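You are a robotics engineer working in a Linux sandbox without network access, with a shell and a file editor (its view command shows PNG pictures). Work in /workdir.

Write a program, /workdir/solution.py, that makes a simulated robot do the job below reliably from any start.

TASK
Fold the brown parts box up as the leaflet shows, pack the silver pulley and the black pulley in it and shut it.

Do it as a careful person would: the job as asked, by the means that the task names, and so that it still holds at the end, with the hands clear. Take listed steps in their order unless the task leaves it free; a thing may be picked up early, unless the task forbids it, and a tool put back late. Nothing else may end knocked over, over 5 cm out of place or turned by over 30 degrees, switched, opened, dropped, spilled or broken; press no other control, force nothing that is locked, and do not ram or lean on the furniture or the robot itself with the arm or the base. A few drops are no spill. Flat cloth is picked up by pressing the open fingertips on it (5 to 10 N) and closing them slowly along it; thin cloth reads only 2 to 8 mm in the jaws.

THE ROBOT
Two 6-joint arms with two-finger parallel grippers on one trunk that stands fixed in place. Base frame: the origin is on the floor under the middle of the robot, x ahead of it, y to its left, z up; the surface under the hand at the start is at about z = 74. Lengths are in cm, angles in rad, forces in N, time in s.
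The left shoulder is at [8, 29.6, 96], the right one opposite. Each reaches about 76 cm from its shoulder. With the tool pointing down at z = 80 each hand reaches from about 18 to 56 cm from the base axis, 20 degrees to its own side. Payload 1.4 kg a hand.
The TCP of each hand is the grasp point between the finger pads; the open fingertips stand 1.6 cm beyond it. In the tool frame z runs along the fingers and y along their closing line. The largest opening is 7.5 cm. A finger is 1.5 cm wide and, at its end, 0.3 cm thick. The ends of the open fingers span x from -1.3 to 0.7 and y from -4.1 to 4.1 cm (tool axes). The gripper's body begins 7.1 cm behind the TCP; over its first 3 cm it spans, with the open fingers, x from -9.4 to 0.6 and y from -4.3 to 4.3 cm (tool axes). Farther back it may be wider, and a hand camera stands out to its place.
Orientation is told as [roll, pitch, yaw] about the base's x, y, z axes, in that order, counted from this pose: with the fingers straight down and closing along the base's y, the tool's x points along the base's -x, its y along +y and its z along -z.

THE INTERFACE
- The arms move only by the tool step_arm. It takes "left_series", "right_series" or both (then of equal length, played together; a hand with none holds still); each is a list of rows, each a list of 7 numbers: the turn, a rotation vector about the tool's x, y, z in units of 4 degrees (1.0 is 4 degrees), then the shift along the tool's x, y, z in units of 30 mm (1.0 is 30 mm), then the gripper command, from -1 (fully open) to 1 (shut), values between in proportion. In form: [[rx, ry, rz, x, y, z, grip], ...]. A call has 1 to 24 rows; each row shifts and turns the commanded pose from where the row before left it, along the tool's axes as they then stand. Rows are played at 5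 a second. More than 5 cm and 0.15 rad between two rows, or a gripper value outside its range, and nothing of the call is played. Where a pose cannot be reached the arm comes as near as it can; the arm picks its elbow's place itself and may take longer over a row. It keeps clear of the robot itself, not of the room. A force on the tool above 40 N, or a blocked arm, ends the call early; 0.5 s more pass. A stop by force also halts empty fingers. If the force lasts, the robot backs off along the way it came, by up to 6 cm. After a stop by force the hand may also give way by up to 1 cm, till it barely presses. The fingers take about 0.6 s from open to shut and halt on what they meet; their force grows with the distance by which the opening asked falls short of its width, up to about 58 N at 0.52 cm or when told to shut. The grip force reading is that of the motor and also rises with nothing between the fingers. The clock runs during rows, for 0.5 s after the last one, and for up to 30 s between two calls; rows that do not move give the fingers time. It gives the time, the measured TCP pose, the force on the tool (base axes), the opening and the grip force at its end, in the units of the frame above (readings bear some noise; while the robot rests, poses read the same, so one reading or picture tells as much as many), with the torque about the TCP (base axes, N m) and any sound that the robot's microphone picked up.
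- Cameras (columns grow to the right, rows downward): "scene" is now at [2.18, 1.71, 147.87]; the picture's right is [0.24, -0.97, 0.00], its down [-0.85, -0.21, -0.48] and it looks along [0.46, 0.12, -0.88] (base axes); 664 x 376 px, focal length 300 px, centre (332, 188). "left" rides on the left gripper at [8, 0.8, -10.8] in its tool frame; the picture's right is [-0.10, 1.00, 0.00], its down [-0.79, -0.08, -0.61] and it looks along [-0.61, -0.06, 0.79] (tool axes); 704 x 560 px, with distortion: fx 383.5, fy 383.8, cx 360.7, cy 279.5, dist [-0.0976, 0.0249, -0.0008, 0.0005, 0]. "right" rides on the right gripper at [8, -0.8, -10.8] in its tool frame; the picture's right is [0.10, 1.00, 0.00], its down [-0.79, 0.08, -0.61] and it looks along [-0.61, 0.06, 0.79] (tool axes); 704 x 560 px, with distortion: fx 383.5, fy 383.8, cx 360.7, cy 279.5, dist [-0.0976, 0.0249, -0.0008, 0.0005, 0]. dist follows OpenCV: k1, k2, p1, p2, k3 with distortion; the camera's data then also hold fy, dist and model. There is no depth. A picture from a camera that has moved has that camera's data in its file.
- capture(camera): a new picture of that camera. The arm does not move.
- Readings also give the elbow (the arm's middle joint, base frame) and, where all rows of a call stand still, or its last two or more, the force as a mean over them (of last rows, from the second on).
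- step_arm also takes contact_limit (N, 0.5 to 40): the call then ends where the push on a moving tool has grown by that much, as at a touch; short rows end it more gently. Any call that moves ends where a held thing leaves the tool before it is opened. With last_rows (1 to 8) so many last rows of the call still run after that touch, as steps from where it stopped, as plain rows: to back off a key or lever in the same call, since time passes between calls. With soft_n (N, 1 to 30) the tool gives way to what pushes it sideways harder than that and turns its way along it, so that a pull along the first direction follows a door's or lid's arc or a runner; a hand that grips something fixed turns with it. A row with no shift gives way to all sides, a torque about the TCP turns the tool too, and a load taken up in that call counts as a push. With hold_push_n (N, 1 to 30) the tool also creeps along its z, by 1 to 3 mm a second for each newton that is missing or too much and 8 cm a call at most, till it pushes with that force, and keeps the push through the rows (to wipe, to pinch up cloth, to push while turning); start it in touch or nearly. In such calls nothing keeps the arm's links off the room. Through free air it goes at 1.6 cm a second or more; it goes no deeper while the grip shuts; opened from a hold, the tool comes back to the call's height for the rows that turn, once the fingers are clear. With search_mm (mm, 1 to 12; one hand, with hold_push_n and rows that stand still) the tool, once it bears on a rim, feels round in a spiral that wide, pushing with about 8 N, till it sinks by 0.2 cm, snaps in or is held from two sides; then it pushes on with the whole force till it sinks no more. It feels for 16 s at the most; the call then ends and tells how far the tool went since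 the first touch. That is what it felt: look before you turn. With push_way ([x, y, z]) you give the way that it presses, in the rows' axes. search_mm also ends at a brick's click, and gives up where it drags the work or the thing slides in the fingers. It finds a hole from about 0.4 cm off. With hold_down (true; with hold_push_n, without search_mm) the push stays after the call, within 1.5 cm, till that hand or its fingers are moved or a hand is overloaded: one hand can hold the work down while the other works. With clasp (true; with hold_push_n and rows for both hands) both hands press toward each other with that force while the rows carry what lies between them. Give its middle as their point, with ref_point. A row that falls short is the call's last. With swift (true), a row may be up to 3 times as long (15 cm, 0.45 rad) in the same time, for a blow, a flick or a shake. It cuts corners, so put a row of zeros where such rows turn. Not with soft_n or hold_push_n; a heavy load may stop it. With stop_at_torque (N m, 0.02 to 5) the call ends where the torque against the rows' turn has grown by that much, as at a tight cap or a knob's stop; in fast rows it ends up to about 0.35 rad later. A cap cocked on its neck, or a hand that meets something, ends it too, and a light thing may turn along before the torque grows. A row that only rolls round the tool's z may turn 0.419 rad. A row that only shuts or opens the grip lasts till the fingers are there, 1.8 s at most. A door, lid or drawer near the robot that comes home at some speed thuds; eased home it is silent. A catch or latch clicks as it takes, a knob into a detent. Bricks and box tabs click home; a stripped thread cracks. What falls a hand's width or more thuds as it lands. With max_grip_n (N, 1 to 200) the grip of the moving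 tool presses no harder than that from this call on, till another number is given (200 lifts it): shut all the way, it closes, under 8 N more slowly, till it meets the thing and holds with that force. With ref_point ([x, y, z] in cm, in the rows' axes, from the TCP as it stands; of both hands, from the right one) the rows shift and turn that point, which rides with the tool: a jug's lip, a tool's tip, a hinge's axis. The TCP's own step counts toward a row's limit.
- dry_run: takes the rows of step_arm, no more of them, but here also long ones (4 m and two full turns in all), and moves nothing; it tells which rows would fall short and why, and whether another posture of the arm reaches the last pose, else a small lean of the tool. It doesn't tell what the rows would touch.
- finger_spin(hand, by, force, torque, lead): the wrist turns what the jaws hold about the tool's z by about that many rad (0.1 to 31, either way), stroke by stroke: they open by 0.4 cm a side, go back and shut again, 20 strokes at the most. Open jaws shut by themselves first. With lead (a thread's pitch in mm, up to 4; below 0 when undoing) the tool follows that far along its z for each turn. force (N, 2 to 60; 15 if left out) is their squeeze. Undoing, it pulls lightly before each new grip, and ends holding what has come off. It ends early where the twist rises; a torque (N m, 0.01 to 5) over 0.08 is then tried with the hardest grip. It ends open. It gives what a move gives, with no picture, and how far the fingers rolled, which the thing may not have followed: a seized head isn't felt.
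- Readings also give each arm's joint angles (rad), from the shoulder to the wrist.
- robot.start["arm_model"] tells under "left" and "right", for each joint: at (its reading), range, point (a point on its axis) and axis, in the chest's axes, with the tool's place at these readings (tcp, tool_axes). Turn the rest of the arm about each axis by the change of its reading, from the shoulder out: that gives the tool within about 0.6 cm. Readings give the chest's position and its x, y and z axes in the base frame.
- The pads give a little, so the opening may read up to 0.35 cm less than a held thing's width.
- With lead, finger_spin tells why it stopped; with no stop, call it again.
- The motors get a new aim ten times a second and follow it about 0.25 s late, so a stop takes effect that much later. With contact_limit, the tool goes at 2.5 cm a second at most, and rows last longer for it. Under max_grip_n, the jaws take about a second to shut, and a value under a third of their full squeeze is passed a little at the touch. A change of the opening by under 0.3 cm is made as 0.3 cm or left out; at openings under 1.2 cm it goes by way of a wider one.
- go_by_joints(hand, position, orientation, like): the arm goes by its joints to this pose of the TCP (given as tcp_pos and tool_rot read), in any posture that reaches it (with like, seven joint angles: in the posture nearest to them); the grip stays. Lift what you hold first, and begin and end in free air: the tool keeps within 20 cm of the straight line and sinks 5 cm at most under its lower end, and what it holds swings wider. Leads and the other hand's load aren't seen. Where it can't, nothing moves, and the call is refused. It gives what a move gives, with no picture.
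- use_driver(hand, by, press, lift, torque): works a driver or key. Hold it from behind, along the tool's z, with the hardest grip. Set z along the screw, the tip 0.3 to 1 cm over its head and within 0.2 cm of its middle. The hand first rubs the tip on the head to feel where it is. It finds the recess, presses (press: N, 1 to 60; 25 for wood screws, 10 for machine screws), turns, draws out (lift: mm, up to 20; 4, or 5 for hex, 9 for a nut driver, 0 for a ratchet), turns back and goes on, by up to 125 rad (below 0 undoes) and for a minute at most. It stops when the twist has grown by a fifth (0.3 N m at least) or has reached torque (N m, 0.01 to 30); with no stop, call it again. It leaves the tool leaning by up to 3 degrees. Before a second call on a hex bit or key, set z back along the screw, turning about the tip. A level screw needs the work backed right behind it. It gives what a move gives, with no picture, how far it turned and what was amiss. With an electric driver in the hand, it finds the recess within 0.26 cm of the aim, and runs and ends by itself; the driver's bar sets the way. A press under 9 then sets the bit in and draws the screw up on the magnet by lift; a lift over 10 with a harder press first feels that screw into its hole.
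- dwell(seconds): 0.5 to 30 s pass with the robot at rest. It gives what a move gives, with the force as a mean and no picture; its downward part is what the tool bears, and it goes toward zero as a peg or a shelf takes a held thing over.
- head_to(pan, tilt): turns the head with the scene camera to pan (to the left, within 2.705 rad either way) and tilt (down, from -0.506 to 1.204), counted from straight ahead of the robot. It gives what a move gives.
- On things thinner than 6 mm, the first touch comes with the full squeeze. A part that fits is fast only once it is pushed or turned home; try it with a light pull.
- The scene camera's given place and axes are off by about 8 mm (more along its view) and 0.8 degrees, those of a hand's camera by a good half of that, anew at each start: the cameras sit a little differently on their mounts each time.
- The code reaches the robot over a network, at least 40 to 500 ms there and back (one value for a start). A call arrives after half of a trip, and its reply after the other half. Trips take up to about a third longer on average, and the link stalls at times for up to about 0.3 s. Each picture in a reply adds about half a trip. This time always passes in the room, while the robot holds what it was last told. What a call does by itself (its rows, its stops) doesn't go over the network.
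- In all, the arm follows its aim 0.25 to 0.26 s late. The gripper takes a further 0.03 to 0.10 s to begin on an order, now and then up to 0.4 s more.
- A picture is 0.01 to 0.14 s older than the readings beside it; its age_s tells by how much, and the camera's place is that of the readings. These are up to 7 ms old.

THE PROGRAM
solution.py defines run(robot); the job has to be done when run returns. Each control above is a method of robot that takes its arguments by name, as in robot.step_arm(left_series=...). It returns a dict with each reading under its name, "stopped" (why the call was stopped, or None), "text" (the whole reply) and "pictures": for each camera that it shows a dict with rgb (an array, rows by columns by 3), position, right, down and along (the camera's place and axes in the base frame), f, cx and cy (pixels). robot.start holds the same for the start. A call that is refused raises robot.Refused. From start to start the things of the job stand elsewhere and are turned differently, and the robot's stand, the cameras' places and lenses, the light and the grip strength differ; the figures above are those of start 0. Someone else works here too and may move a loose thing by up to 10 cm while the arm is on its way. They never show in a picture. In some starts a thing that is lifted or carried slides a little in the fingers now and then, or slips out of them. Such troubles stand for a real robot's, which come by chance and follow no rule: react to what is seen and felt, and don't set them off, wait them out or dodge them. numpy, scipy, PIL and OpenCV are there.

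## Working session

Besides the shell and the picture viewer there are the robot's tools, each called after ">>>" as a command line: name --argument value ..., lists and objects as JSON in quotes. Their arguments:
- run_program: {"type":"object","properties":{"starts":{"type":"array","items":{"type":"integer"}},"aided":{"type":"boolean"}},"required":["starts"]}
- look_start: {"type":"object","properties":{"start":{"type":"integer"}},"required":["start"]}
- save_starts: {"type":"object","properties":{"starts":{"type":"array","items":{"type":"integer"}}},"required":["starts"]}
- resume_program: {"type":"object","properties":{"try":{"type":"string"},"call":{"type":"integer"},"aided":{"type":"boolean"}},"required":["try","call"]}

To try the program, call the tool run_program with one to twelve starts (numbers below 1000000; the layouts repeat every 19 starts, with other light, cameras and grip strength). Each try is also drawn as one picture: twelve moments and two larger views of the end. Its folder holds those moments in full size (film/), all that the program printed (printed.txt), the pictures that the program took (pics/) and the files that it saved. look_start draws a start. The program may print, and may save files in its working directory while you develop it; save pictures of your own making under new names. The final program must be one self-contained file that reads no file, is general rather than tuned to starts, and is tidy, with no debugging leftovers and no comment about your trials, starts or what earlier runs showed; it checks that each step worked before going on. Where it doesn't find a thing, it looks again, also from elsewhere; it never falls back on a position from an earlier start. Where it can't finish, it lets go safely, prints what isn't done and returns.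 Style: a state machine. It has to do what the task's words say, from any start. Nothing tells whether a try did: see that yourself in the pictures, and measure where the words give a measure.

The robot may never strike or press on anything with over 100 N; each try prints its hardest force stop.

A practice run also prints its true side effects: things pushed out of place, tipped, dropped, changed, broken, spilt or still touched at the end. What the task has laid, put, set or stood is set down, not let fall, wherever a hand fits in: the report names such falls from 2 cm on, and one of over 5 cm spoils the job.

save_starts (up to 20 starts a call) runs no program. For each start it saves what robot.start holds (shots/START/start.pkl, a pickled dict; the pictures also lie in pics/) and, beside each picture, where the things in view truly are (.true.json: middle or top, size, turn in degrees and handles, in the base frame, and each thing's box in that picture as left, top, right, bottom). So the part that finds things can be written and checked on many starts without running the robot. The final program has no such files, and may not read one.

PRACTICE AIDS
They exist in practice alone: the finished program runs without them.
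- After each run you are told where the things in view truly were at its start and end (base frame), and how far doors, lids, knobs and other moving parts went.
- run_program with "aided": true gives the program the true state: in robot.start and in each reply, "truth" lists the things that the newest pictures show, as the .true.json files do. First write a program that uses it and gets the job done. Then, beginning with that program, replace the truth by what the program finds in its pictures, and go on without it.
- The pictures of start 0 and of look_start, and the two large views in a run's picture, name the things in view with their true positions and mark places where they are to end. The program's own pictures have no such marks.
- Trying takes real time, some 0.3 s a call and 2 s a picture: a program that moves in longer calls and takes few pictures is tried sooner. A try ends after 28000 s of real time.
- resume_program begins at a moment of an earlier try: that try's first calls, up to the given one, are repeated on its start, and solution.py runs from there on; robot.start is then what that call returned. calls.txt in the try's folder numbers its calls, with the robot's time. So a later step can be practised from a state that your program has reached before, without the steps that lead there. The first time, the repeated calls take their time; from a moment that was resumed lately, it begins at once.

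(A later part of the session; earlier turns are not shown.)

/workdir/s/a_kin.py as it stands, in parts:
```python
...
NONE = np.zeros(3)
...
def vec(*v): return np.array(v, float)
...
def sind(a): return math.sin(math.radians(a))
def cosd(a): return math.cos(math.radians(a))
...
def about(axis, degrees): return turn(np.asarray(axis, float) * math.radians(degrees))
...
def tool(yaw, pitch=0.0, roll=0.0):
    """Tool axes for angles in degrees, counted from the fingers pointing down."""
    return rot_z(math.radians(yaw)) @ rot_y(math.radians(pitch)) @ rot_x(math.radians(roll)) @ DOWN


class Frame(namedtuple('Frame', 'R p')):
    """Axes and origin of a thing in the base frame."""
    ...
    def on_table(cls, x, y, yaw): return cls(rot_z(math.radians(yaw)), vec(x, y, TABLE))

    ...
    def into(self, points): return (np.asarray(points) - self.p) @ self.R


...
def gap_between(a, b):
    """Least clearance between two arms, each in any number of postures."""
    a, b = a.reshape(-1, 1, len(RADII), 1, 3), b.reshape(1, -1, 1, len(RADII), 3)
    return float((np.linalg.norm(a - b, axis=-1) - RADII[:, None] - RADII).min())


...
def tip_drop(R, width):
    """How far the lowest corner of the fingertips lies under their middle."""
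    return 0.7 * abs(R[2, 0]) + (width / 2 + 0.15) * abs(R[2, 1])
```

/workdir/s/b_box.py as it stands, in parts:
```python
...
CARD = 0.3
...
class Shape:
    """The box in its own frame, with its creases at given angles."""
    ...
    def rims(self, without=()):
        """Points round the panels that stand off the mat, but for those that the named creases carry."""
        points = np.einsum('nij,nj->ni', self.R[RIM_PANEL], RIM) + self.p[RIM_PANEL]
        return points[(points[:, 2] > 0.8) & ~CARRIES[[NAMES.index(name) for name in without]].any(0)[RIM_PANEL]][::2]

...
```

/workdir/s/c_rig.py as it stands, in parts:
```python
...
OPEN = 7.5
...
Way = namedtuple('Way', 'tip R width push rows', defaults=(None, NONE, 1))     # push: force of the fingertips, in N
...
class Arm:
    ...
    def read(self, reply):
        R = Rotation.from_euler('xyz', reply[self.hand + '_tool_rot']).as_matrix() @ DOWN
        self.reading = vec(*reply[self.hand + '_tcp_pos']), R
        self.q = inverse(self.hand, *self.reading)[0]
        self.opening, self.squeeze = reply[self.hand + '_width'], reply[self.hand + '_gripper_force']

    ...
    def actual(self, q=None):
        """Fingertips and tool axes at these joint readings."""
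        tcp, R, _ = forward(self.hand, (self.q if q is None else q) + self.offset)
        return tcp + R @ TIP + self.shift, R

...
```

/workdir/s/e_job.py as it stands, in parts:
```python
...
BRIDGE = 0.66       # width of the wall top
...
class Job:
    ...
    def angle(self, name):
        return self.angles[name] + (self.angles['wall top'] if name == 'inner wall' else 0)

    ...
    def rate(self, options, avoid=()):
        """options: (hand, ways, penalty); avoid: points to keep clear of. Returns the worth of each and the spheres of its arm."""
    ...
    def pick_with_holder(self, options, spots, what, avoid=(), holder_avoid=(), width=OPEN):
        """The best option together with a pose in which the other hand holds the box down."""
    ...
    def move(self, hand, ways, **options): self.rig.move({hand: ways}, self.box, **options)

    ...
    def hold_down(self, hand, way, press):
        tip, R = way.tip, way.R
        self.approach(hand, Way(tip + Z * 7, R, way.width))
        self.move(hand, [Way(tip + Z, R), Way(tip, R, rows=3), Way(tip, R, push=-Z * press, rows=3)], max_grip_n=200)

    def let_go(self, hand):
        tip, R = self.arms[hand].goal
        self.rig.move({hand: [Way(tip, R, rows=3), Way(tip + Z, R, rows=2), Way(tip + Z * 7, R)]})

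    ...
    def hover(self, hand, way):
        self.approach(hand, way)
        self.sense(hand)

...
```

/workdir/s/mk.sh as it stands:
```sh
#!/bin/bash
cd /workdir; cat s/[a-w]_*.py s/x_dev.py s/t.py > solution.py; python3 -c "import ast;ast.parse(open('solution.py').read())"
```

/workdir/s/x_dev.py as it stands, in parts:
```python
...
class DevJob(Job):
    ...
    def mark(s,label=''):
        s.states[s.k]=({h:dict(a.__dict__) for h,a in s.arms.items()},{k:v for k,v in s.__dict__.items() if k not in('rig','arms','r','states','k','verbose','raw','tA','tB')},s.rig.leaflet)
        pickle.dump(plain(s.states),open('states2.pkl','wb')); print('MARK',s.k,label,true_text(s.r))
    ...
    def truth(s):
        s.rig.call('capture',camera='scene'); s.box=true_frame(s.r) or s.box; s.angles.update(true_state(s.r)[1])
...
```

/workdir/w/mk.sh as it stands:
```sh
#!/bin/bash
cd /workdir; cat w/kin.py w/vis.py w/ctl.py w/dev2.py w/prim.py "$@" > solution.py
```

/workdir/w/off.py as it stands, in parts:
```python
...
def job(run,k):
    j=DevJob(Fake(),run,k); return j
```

```bash
cd /workdir; cat > w/e.py <<'EOF'
exec(open('/workdir/w/off.py').read())
j=job('065',203)
def wway(R,x,lean,w,h=2.0):
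    Q=about(X,lean); return Way(vec(x,-8.31,h)+Q@vec(0,w/2,0),Q@R,w)
for pose in ((40,8.6,-4),(40,12,0),(38,5,0),(43,8,0),(40,8,20),(40,8,-20)):
  j.box=Frame.on_table(*pose)
  for endlean in (0,25):
    W=[('right',[wway(tool(yaw,p),x,l,w) for l,w in ((endlean,1.2),(50,7.5),(0,1.2))],0,(yaw,p,x)) for yaw in (0,180) for p in (-25,-15,0,15,22) for x in (-5,-2.5,0,2.5,5)]
    P=[('left',[Way(vec(x,-7.7,z),tool(yaw,p,r),0.0) for z in (4.3,1,8)],0,(x,yaw,p,r)) for x in (-7,-4,0,4,7) for yaw in (60,90,120,240,270,300) for p in (-20,-10,0,10,20) for r in (-20,-10,0,10,20)]
    ww,ws=j.rate([o[:3] for o in W]); pw,ps=j.rate([o[:3] for o in P])
    res=[]
    for a in np.nonzero(ww>0.12)[0]:
        for b in np.nonzero(pw>0.12)[0]:
            R=P[b][1][0].R; lean=math.degrees(math.acos(-R[2,2]))
            if lean<23:
                g=gap_between(ws[a][0],ps[b][0])
                if g>1.5: res.append((round(min(g,4)-lean/8-abs(W[a][3][1])/15,2),round(g,1),W[a][3],P[b][3],round(ww[a],2),round(pw[b],2)))
    res.sort(reverse=True); print(pose,endlean,len(res)); [print('   ',*r) for r in res[:3]]
EOF
python3 w/e.py
```

```text
(40, 8.6, -4) 0 78
    3.0 4.2 (0, -15, -5) (7, 60, 0, 0) 0.17 0.2
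    2.17 3.8 (0, -25, -2.5) (7, 60, 0, 0) 0.28 0.2
    1.86 1.9 (0, 0, 5) (-7, 60, 0, 0) 0.19 0.3
(40, 8.6, -4) 25 220
    3.02 3.0 (0, 0, 5) (-7, 60, 0, 0) 0.19 0.3
    2.75 4.1 (0, 0, 5) (-7, 60, 10, 0) 0.19 0.3
    2.62 3.9 (0, 0, 5) (-7, 60, 0, -10) 0.19 0.3
(40, 12, 0) 0 55
    3.0 4.2 (0, -15, -5) (7, 60, 0, 0) 0.26 0.3
    2.24 3.9 (0, -25, -2.5) (7, 60, 0, 0) 0.3 0.3
    1.07 2.7 (0, -25, 0) (7, 60, 0, 0) 0.3 0.3
(40, 12, 0) 25 123
    1.65 2.6 (0, -15, 5) (-7, 60, 0, 0) 0.3 0.3
    1.24 5.7 (0, -15, -5) (7, 300, -10, -10) 0.26 0.18
    0.88 3.8 (0, -25, -2.5) (7, 300, -10, 0) 0.3 0.3
(38, 5, 0) 0 101
    2.24 3.9 (0, -25, -2.5) (7, 60, 0, 0) 0.16 0.18
    1.81 1.8 (0, 0, 5) (-7, 60, 0, 0) 0.3 0.19
    1.16 2.4 (0, 0, 2.5) (-7, 240, 0, 10) 0.3 0.3
(38, 5, 0) 25 239
    2.98 3.0 (0, 0, 5) (-7, 60, 0, 0) 0.3 0.19
    2.75 4.1 (0, 0, 5) (-7, 60, 10, 0) 0.3 0.26
    2.57 3.8 (0, 0, 5) (-7, 60, 0, -10) 0.3 0.17
(43, 8, 0) 0 39
    1.94 3.6 (0, -25, -5) (4, 60, 0, 0) 0.3 0.18
    0.65 3.6 (0, -25, -5) (7, 60, 0, -10) 0.3 0.3
    0.65 3.6 (0, -25, -5) (4, 60, 10, 0) 0.3 0.19
(43, 8, 0) 25 103
    1.65 2.6 (0, -15, 5) (-7, 60, 0, 0) 0.3 0.3
    0.87 3.1 (0, -15, 5) (-7, 60, 0, -10) 0.3 0.3
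    0.5 4.1 (0, -15, 5) (-7, 60, 0, -20) 0.3 0.3
(40, 8, 20) 0 76
    3.0 4.1 (0, -15, -5) (7, 60, 0, 0) 0.3 0.18
    2.33 6.0 (0, -25, -5) (7, 60, 0, 0) 0.3 0.18
    2.33 4.2 (0, -25, -2.5) (7, 60, 0, 0) 0.3 0.18
(40, 8, 20) 25 99
    2.27 3.9 (0, -25, -5) (7, 60, 0, 0) 0.3 0.18
    1.08 6.0 (0, -25, -5) (7, 300, -10, 0) 0.3 0.16
    1.08 4.9 (0, -25, -5) (7, 60, 10, 0) 0.3 0.24
(40, 8, -20) 0 264
    2.48 2.5 (0, 0, 5) (-7, 270, 0, 0) 0.3 0.3
    2.16 2.2 (0, 0, 5) (-7, 240, 0, 0) 0.3 0.3
    2.12 2.1 (180, 0, -2.5) (7, 60, 0, 0) 0.19 0.19
(40, 8, -20) 25 625
    3.19 3.2 (0, 0, 5) (-7, 60, 0, 0) 0.3 0.3
    3.0 4.6 (0, 15, 5) (-7, 60, 0, 0) 0.17 0.3
    2.93 2.9 (180, 0, -2.5) (7, 90, 0, 0) 0.16 0.22
```

```bash
cd /workdir; cp s/t.py w/t_top.py; cat > s/t.py <<'EOF'
def heading(a): return vec(0, -cosd(a), sind(a))
FOOT=vec(0,-8.16,CARD/2)
class Clamp:
    def __init__(s,hand,yaw,pitch,x): s.hand,s.R,s.x=hand,tool(yaw,pitch),x
    def way(s,wall,lean,width,push=NONE,rows=1,back=0.0,jaws=None,height=2.2):
        Q=about(X,lean); outer=FOOT+X*s.x+height*heading(wall)+CARD/2*heading(wall-90)
        return Way(outer+Q@vec(0,width/2,back+tip_drop(s.R,0)/2),Q@s.R,width if jaws is None else jaws,push,rows)
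    def hinge(s,hem): return FOOT+3.91*Z+BRIDGE*heading(90+max(12,hem-120))
    def on_hem(s,hem,push=NONE,rows=1,along=2.4,height=2.2):
        span=s.hinge(hem)+along*heading(90+hem)+CARD/2*heading(hem)-(FOOT+height*Z-CARD/2*Y)
        return s.way(90,math.degrees(math.atan2(span[2],span[1])),float(np.linalg.norm(span)),push,rows,height=height)
    def hem(s,inner,guess):
        d=inner-s.hinge(guess); r=math.hypot(d[1],d[2])
        return math.degrees(math.atan2(d[1],d[2])+math.asin(CARD/2/r)), r
def plan(j):
    wall=j.angles['front wall']-14
    clamps=[Clamp('right',0,-15,-5)]
    options=[(c.hand,[c.way(wall,55,OPEN,back=6),c.way(90,58,5),c.way(90,0,1)],0) for c in clamps]
    i,(holder,hold)=j.pick_with_holder(options,((0,2),(0,4),(0,5.5),(3,4)),'the front wall',holder_avoid=Shape({**j.angles,'front wall':90,'wall top':10,'inner wall':80}).rims())
    print(hold); return clamps[i],holder,hold
def run(robot):
    j=DevJob(robot,'065',203); j.truth()
    c,holder,hold=plan(j); hand=c.hand; arm=j.arms[hand]
    tip,Rw=arm.goal; j.rig.move({hand:[Way(tip-Rw[:,2]*6,Rw)]}); j.let_go(holder)
    j.hold_down(holder,hold,22)
    w0=j.angles['front wall']; hem=j.angle('inner wall')
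    j.hover(hand,c.way(w0-14,55,OPEN,back=6)); j.mark('lock hover'); j.verbose=True
    j.move(hand,[c.way(w0-14,55,OPEN,rows=6)]+[c.way(a,55,OPEN,heading(a+90)*6*(a-w0)/(90-w0)) for a in np.linspace(w0,90,10)],max_grip_n=200)
    j.move(hand,[c.on_hem(hem-5,Y*5,8)]); j.mark('upright')
    def inner():
        tip,Ra=arm.actual(); return max((j.box.into(tip+s*Ra[:,1]*arm.opening/2) for s in (-1,1)),key=lambda p:p[1])
    j.move(hand,[c.on_hem(a,Y*3+heading(a+180)*4) for a in np.linspace(hem,100,10)],max_grip_n=20)
    hem=100
    for i in range(25):
        hem,r=c.hem(inner(),hem); print('hem %.0f r %.1f'%(hem,r))
        if hem>150: break
        j.move(hand,[c.on_hem(hem+10,Y*2-Z*14,3),c.on_hem(hem+10,Y*2-Z*14,7)])
    j.mark('rolled')
    j.move(hand,[c.on_hem(180,Y*2-Z*3,6),c.on_hem(180,Y*2,4)._replace(width=0)])
    j.mark('squeezed')
EOF
cat > w/e.py <<'EOF'
exec(open('/workdir/w/off.py').read()); exec(open('/workdir/s/t.py').read())
j=job('065',203); c,_,_=plan(j)
for h in (40,60,90,120,150,180): w=c.on_hem(h); print(h,w.tip,round(w.width,2),round(math.degrees(math.asin(w.R[2,1])),1))
EOF
python3 w/e.py; sh s/mk.sh
```

```text
203 pair the front wall 0.08 0.08 0.3 
Way(tip=array([0. , 4. , 0.3]), R=array([[-1.,  0.,  0.],
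       [ 0.,  1.,  0.],
       [ 0.,  0., -1.]]), width=7.5, push=array([0., 0., 0.]), rows=1)
40 [-5.   -7.54  4.53] 4.62 68.2
60 [-5.   -7.24  4.24] 4.34 58.1
90 [-5.   -7.03  3.67] 3.67 43.0
120 [-5.   -7.13  3.07] 2.76 27.8
150 [-5.   -7.42  2.58] 1.83 8.7
180 [-5.   -7.84  2.25] 0.94 -22.4
```

>>> resume_program --try "065_start6" --call 203 --aided true

```text
start 6: the program crashed; ended at 647 s after 39 calls; force stops 0; side effects: pk box is still touched; pk box front is still touched; pk box inner is still touched; picture: runs/068_start6/film.png
truly, at the start (base frame, cm): brown parts box middle [34.8, 3.3, 74.1], turned -19.0 degrees; silver pulley middle [51.8, -10.0, 75.3], turned 134.0 degrees; brown parts box inside top [34.9, 3.5, 74.3], turned -19.0 degrees; black pulley middle [29.3, -18.9, 75.3], turned 109.0 degrees; brown parts box left back ear middle [27.6, 16.4, 74.1], turned to 0.0 degrees (shut 90.0, open 0.0); brown parts box back wall middle [38.1, 12.9, 74.1], turned to -0.0 degrees (shut 90.0, open 0.0); brown parts box left side middle [24.3, 6.9, 74.1], turned to 0.0 degrees (shut 90.0, open 0.0); brown parts box left lid wing middle [31.7, 25.5, 74.1], turned to 0.0 degrees (shut 90.0, open 0.0); brown parts box lid middle [41.2, 22.0, 74.1], turned to 0.0 degrees (shut 90.0, open 0.0); brown parts box inner wall middle [30.1, -10.5, 74.1], turned to 0.0 degrees (shut 90.0, open 0.0); brown parts box right back ear middle [48.6, 9.3, 74.1], turned to 0.0 degrees (shut 90.0, open 0.0); brown parts box left front ear middle [21.0, -2.8, 74.1], turned to 0.0 degrees (shut 90.0, open 0.0); brown parts box wall top middle [30.8, -8.4, 74.1], turned to 0.0 degrees (shut 90.0, open 0.0); brown parts box front wall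 middle [31.6, -6.3, 74.1], turned to -0.0 degrees (shut 90.0, open 0.0); brown parts box right side middle [45.3, -0.3, 74.1], turned to 0.0 degrees (shut 90.0, open 0.0); brown parts box right lid wing middle [50.9, 19.0, 74.1], turned to 0.0 degrees (shut 90.0, open 0.0)
truly, at the end (base frame, cm): brown parts box middle [40.3, 10.3, 74.1], turned -5.0 degrees; silver pulley middle [51.8, -10.0, 75.3], turned 134.0 degrees; brown parts box inside top [40.3, 10.5, 74.3], turned -5.0 degrees; black pulley middle [29.3, -18.9, 75.3], turned 109.0 degrees; brown parts box left front ear middle [32.7, 3.2, 76.3], turned to 89.9 degrees (shut 90.0, open 0.0); brown parts box wall top middle [39.5, 2.4, 78.3], turned to 33.5 degrees (shut 90.0, open 0.0); brown parts box inner wall middle [39.6, 3.3, 76.8], turned to 125.1 degrees (shut 90.0, open 0.0); brown parts box front wall middle [39.5, 2.2, 76.1], turned to 90.6 degrees (shut 90.0, open 0.0); brown parts box back wall middle [41.2, 20.4, 74.1], turned to 0.0 degrees (shut 90.0, open 0.0); brown parts box left side middle [31.0, 11.2, 76.1], turned to 85.6 degrees (shut 90.0, open 0.0); brown parts box left back ear middle [34.0, 19.1, 76.2], turned to 80.6 degrees (shut 90.0, open 0.0); brown parts box right back ear middle [48.1, 17.7, 76.2], turned to 83.6 degrees (shut 90.0, open 0.0); brown parts box right side middle [49.5, 9.4, 76.1], turned to 85.6 degrees (shut 90.0, open 0.0); brown parts box right front ear middle [46.4, 1.9, 76.3], turned to 89.9 degrees (shut 90.0, open 0.0); brown parts box lid middle [42.1, 29.9, 74.1], turned to -0.0 degrees (shut 90.0, open 0.0); brown parts box left lid wing middle [32.0, 31.1, 74.2], turned to 0.0 degrees (shut 90.0, open 0.0)
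truly, parts that move: brown parts box left back ear turns from 90 (shut) to 0 (open) degrees: 0 at the start, 0 to 80.7 on the way, 80.6 at the end; brown parts box back wall turns from 90 (shut) to 0 (open) degrees: -0 at the start, -0 to -0 on the way, 0 at the end; brown parts box left side turns from 90 (shut) to 0 (open) degrees: 0 at the start, 0 to 85.6 on the way, 85.6 at the end; brown parts box left lid wing turns from 90 (shut) to 0 (open) degrees: 0 at the start, 0 to 0 on the way, 0 at the end; brown parts box lid turns from 90 (shut) to 0 (open) degrees: 0 at the start, 0 to 0 on the way, -0 at the end; brown parts box inner wall turns from 90 (shut) to 0 (open) degrees: 0 at the start, 0 to 125.8 on the way, 125.1 at the end; brown parts box right back ear turns from 90 (shut) to 0 (open) degrees: 0 at the start, 0 to 83.7 on the way, 83.6 at the end; brown parts box left front ear turns from 90 (shut) to 0 (open) degrees: 0 at the start, 0 to 115.5 on the way, 89.9 at the end
  236 r to [-5.   -7.32  2.72] err [ 0.02  0.86 -0.12] [ 1.6 -0.2 -0.2] w1.9 g2.8 LS=82 RS=82 LFE=89 RFE=89 LBE=81 RBE=84 FW=89 WT=19 IW=116 B(40.3,10.3,74.1,-5.0,0)
hem 129 r 3.1
  237 r to [-5.   -7.31  2.75] err [ 0.11  0.77 -0.23] [ 0.9 -0.5 -0.3] w1.9 g2.3 LS=83 RS=83 LFE=89 RFE=89 LBE=81 RBE=84 FW=90 WT=20 IW=117 B(40.3,10.3,74.1,-5.0,0)
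hem 131 r 3.1
  238 r to [-5.   -7.33  2.72] err [-0.02  0.86 -0.31] [ 1.8 -0.2 -0. ] w1.9 g3.0 LS=84 RS=84 LFE=90 RFE=90 LBE=81 RBE=84 FW=90 WT=20 IW=119 B(40.3,10.3,74.1,-5.0,0)
hem 132 r 3.2
  239 r to [-5.   -7.33  2.7 ] err [-0.02  0.89 -0.39] [ 1.9 -0.1  0.1] w1.9 g3.3 LS=84 RS=84 LFE=90 RFE=90 LBE=81 RBE=84 FW=90 WT=20 IW=121 B(40.3,10.3,74.1,-5.0,0)
hem 133 r 3.3
  240 r to [-5.   -7.34  2.69] err [-0.05  0.89 -0.55] [ 1.8 -0.3 -0. ] w1.9 g3.2 LS=84 RS=84 LFE=90 RFE=90 LBE=81 RBE=84 FW=90 WT=20 IW=124 B(40.3,10.3,74.1,-5.0,0)
hem 135 r 3.4
  241 r to [-5.   -7.37  2.65] err [-0.05  0.95 -0.69] [ 2.1 -0.1  0.1] w1.9 g2.8 LS=85 RS=85 LFE=90 RFE=90 LBE=81 RBE=84 FW=90 WT=21 IW=126 B(40.3,10.3,74.1,-5.0,0)
MARK 241 rolled LS=85 RS=85 LFE=90 RFE=90 LBE=81 RBE=84 FW=90 WT=21 IW=126 B(40.3,10.3,74.1,-5.0,0)
   NOTE 242 right hand out of reach, approached as far as the arm can: row 4 (row 4: the arm would meet the other arm; short by 0.6 cm and 0.052 rad) | the right forearm leant on something, up to 11 N
  242 r to [-5.   -7.84  2.25] err [ 0.09  1.46 -0.4 ] [19.2  0.2 -1.3] w1.6 g16.9 LS=86 RS=86 LFE=90 RFE=90 LBE=81 RBE=84 FW=91 WT=33 IW=125 B(40.3,10.3,74.1,-5.0,0)
Traceback (most recent call last):
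  File "solution.py", line 1042, in run
    j.move(hand,[c.on_hem(180,Y*2-Z*3,6),c.on_hem(180,Y*2,4)._replace(width=0)])
    ~~~~~~^^^^^^^^^^^^^^^^^^^^^^^^^^^^^^^^^^^^^^^^^^^^^^^^^^^^^^^^^^^^^^^^^^^^^^
  File "solution.py", line 724, in move
    def move(self, hand, ways, **options): self.rig.move({hand: ways}, self.box, **options)
                                           ~~~~~~~~~~~~~^^^^^^^^^^^^^^^^^^^^^^^^^^^^^^^^^^^
  File "solution.py", line 323, in move
    self.play(tracks, **options)
    ~~~~~~~~~^^^^^^^^^^^^^^^^^^^
  File "solution.py", line 347, in play
    raise Setback(f'the move was cut short ({reply["stopped"] or "out of reach"})')
<run_path>.Setback: the move was cut short (out of reach)
```

```bash
cd /workdir; cut -c1-150 runs/068_start6/printed.txt | sed 's/LBE=8. RBE=8. //' | head -52
```

```text
204 pair the front wall 0.09 0.09 0.3 
Way(tip=array([0. , 4. , 0.3]), R=array([[-1.,  0.,  0.],
       [ 0.,  1.,  0.],
       [ 0.,  0., -1.]]), width=7.5, push=array([0., 0., 0.]), rows=1)
MARK 211 lock hover LS=73 RS=73 LFE=78 RFE=76 FW=54 WT=9 IW=34 B(39.9,9.0,74.1,-5.0,0)
  212 r to [-5.   -6.23  5.47] err [-0.1  -0.03 -0.04] [-0.  -0.4  0.4] w7.5 g0.0 LS=73 RS=72 LFE=90 RFE=90 FW=90 WT=9 IW=34 B(39.9,9.0,
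  213 r to [-5.   -7.58  4.56] err [-0.28  0.28  0.29] [ 0.1 -0.2  0.8] w4.6 g0.6 LS=72 RS=71 LFE=99 RFE=98 FW=93 WT=6 IW=29 B(39.9,9.2,
MARK 213 upright LS=72 RS=71 LFE=99 RFE=98 FW=93 WT=6 IW=29 B(39.9,9.2,74.1,-5.0,0)
  214 r to [-5.   -7.03  3.46] err [-0.18  0.25  0.42] [1.8 0.5 0.2] w3.4 g0.6 LS=71 RS=71 LFE=112 RFE=110 FW=96 WT=17 IW=57 B(39.9,9.2,
hem 88 r 2.5
  215 r to [-5.   -7.02  3.51] err [-0.4   0.02 -0.1 ] [-0.2  0.8  0. ] w3.4 g3.4 LS=71 RS=72 LFE=112 RFE=111 FW=96 WT=18 IW=60 B(39.9,9
hem 99 r 2.4
  216 r to [-5.   -7.06  3.28] err [-0.44  0.14  0.16] [1.2 1.8 0.1] w3.2 g2.8 LS=72 RS=72 LFE=114 RFE=113 FW=97 WT=18 IW=62 B(39.9,9.2,
hem 102 r 2.4
  217 r to [-5.   -7.07  3.22] err [-0.42  0.13  0.21] [1.2 1.6 0.1] w3.2 g2.2 LS=73 RS=73 LFE=114 RFE=113 FW=96 WT=18 IW=63 B(39.9,9.2,
hem 103 r 2.4
  218 r to [-5.   -7.08  3.2 ] err [-0.41  0.12  0.19] [ 1.2  1.3 -0.1] w3.1 g2.6 LS=73 RS=73 LFE=115 RFE=114 FW=96 WT=18 IW=65 B(39.9,9
hem 105 r 2.4
  219 r to [-5.   -7.09  3.18] err [-0.41  0.16  0.26] [1.  1.4 0. ] w2.9 g3.7 LS=74 RS=74 LFE=114 RFE=114 FW=96 WT=19 IW=66 B(39.9,9.2,
hem 106 r 2.4
  220 r to [-5.   -7.1   3.16] err [-0.41  0.15  0.26] [1.4 1.3 0. ] w2.9 g3.9 LS=74 RS=74 LFE=114 RFE=114 FW=96 WT=19 IW=67 B(39.9,9.2,
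hem 106 r 2.4
  221 r to [-5.   -7.1   3.14] err [-0.41  0.16  0.24] [ 1.5  1.3 -0. ] w2.9 g3.8 LS=74 RS=74 LFE=114 RFE=114 FW=95 WT=19 IW=68 B(39.9,9
hem 107 r 2.4
  222 r to [-5.   -7.11  3.13] err [-0.39  0.16  0.26] [ 1.2  1.2 -0.1] w2.9 g3.0 LS=75 RS=75 LFE=115 RFE=114 FW=95 WT=19 IW=70 B(39.9,9
hem 107 r 2.4
  223 r to [-5.   -7.11  3.12] err [-0.4   0.15  0.24] [ 1.   1.4 -0.1] w2.9 g2.3 LS=75 RS=75 LFE=115 RFE=114 FW=95 WT=19 IW=71 B(39.9,9
hem 108 r 2.4
  224 r to [-5.   -7.12  3.1 ] err [-0.4   0.16  0.23] [ 1.3  1.4 -0.1] w2.9 g2.7 LS=76 RS=76 LFE=115 RFE=114 FW=95 WT=19 IW=72 B(39.9,9
hem 109 r 2.4
  225 r to [-5.   -7.12  3.09] err [-0.41  0.18  0.22] [1.2 1.2 0.1] w2.9 g2.0 LS=76 RS=76 LFE=115 RFE=115 FW=95 WT=19 IW=72 B(39.9,9.2,
hem 110 r 2.4
  226 r to [-5.   -7.13  3.08] err [-0.41  0.18  0.23] [1.3 1.3 0. ] w2.9 g2.7 LS=76 RS=76 LFE=115 RFE=115 FW=95 WT=19 IW=72 B(39.9,9.2,
hem 110 r 2.4
  227 r to [-5.   -7.13  3.08] err [-0.41  0.18  0.23] [ 1.3  1.3 -0.1] w2.9 g2.0 LS=77 RS=77 LFE=115 RFE=115 FW=95 WT=20 IW=72 B(39.9,9
hem 110 r 2.4
  228 r to [-5.   -7.13  3.07] err [-0.39  0.17  0.23] [0.8 1.2 0. ] w2.9 g1.9 LS=77 RS=77 LFE=116 RFE=115 FW=95 WT=20 IW=72 B(39.9,9.2,
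hem 110 r 2.4
  229 r to [-5.   -7.14  3.06] err [-0.39  0.17  0.22] [1.  1.2 0. ] w2.9 g1.9 LS=77 RS=77 LFE=116 RFE=116 FW=95 WT=20 IW=72 B(39.9,9.2,
hem 111 r 2.4
  230 r to [-5.   -7.14  3.06] err [-0.4   0.16  0.22] [1.2 1.2 0. ] w2.9 g1.6 LS=77 RS=77 LFE=116 RFE=116 FW=95 WT=20 IW=73 B(39.9,9.2,
hem 111 r 2.4
  231 r to [-5.   -7.14  3.05] err [-0.4   0.16  0.21] [1.3 1.2 0. ] w2.9 g1.5 LS=78 RS=78 LFE=116 RFE=116 FW=95 WT=21 IW=73 B(39.9,9.2,
hem 112 r 2.4
   NOTE 232 stopped in row 10 (right hand): the held thing left the tool; the commanded pose is now the measured one
  232 r to [-5.   -7.15  3.04] err [0.03 0.46 0.79] [ 1.9  0.8 -0.3] w3.1 g0.4 LS=79 RS=78 LFE=95 RFE=95 FW=91 WT=17 IW=73 B(40.1,9.5,74
  233 l to [ 0.31  3.91 -0.03] err [-0.02  0.27 -0.34] [ 0.5 -0.  -0.1] w7.5 g0.0 LS=79 RS=78 LFE=89 RFE=89 FW=86 WT=18 IW=91 B(40.1,9.6
  233 r to [-5.   -7.15  3.04] err [-0.22 -0.1   0.11] [-0.2  0.4 -0.4] w2.7 g2.7 LS=79 RS=78 LFE=89 RFE=89 FW=86 WT=18 IW=91 B(40.1,9.6
hem 119 r 2.2
  234 r to [-5.   -7.22  2.91] err [-0.22  0.07 -0.21] [ 0.3  0.5 -0.7] w2.5 g2.9 LS=80 RS=80 LFE=90 RFE=90 FW=89 WT=19 IW=105 B(40.1,9.
hem 130 r 2.5
   NOTE 235 stopped in row 6 (right hand): the held thing left the tool; the commanded pose is now the measured one
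```

```bash
cd /workdir; grep -E "(LS|RS|LW|RW|FL)=1[3-9][0-9]" runs/*/printed.txt | cut -c1-230 | tail -50
```

```text
runs/023_start6/printed.txt:99 r 145 to [ 8.33 -3.    0.72] err [-0.1  -0.07  0.11] [ 0.3  1.6 -0.2] F [ 0.3  0.8 -2.4] w0.3 g26.7 RS=140 RFE=-5 RBE=-5 B(31.4,1.7,74.1,-14.0,0)
runs/023_start6/printed.txt:102 r 145 to [ 8.33 -3.    0.72] err [-0.04 -0.17  0.07] [-0.1  1.2 -0.3] F [ 0.3  1.  -2.8] w0.3 g22.9 RS=141 RFE=-15 RBE=-15 B(31.0,1.6,74.1,-12.0,0)
runs/023_start6/printed.txt:103 dwell 30 RS=142 RFE=-18 RBE=-18 B(31.0,1.6,74.1,-12.0,0)
runs/041_start6/printed.txt:  119 l to [-6.49  4.    0.91] err [-1.43  0.6  -0.07] [ 1.7  3.2 -1.9] w1.6 g0.1 LS=130 RS=71 RFE=76 B(40.0,11.3,74.1,-3.0,0)
runs/041_start6/printed.txt:  120 l to [-6.35  4.    0.8 ] err [-1.7   0.6  -0.06] [ 1.6  3.6 -1.9] w1.3 g1.1 LS=132 RS=71 RFE=76 B(40.0,11.3,74.1,-3.0,0)
runs/041_start6/printed.txt:  122 l to [-6.22  4.    0.69] err [-1.7   0.61 -0.15] [ 1.9  3.4 -1.9] w0.8 g0.0 LS=130 RS=71 RFE=76 B(40.7,11.2,74.1,-3.0,0)
runs/042_start6/printed.txt:  116 l to [-6.64  4.    1.18] err [-0.69  0.49 -0.08] [ 1.3  1.5 -1.6] w2.0 g1.9 LS=136 RS=71 LFE=-3 RFE=76 LBE=-3 B(39.8,11.3,74.1,-3.0,0)
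runs/042_start6/printed.txt:  117 l to [-7.01  4.    0.87] err [-0.89  0.55 -0.01] [ 1.1  2.2 -1.4] w1.3 g3.7 LS=137 RS=71 LFE=-6 RFE=76 LBE=-6 B(39.8,11.3,74.1,-3.0,0)
runs/042_start6/printed.txt:118 held left side LS=137 RS=71 LFE=-6 RFE=76 LBE=-6 B(39.8,11.3,74.1,-3.0,0)
```

```bash
cd /workdir; ls; ls s w; wc -l s/*.py; cat s/mk.sh
```

```text
pics
runs
s
shots
solution.py
start0
w
s:
a_kin.py
b_box.py
c_rig.py
d_eye.py
e_job.py
mk.sh
t.py
x_dev.py

w:
a.png
ana1.py
ana2.py
ana3.py
ana4.py
col.npy
crops.py
ctl.py
dev.py
dev2.py
e.py
feas.py
fitcol.py
kin.py
last.sh
lib0.py
m0.png
m1.png
mk.sh
mont.py
off.npy
off.py
outline.py
prim.py
rect.py
rect2.py
replay.py
t1.py
t2.py
t_sweep.py
t_top.py
vis.py
  132 s/a_kin.py
   87 s/b_box.py
  195 s/c_rig.py
  176 s/d_eye.py
  329 s/e_job.py
   40 s/t.py
   84 s/x_dev.py
 1043 total
#!/bin/bash
cd /workdir; cat s/[a-w]_*.py s/x_dev.py s/t.py > solution.py; python3 -c "import ast;ast.parse(open('solution.py').read())"
```

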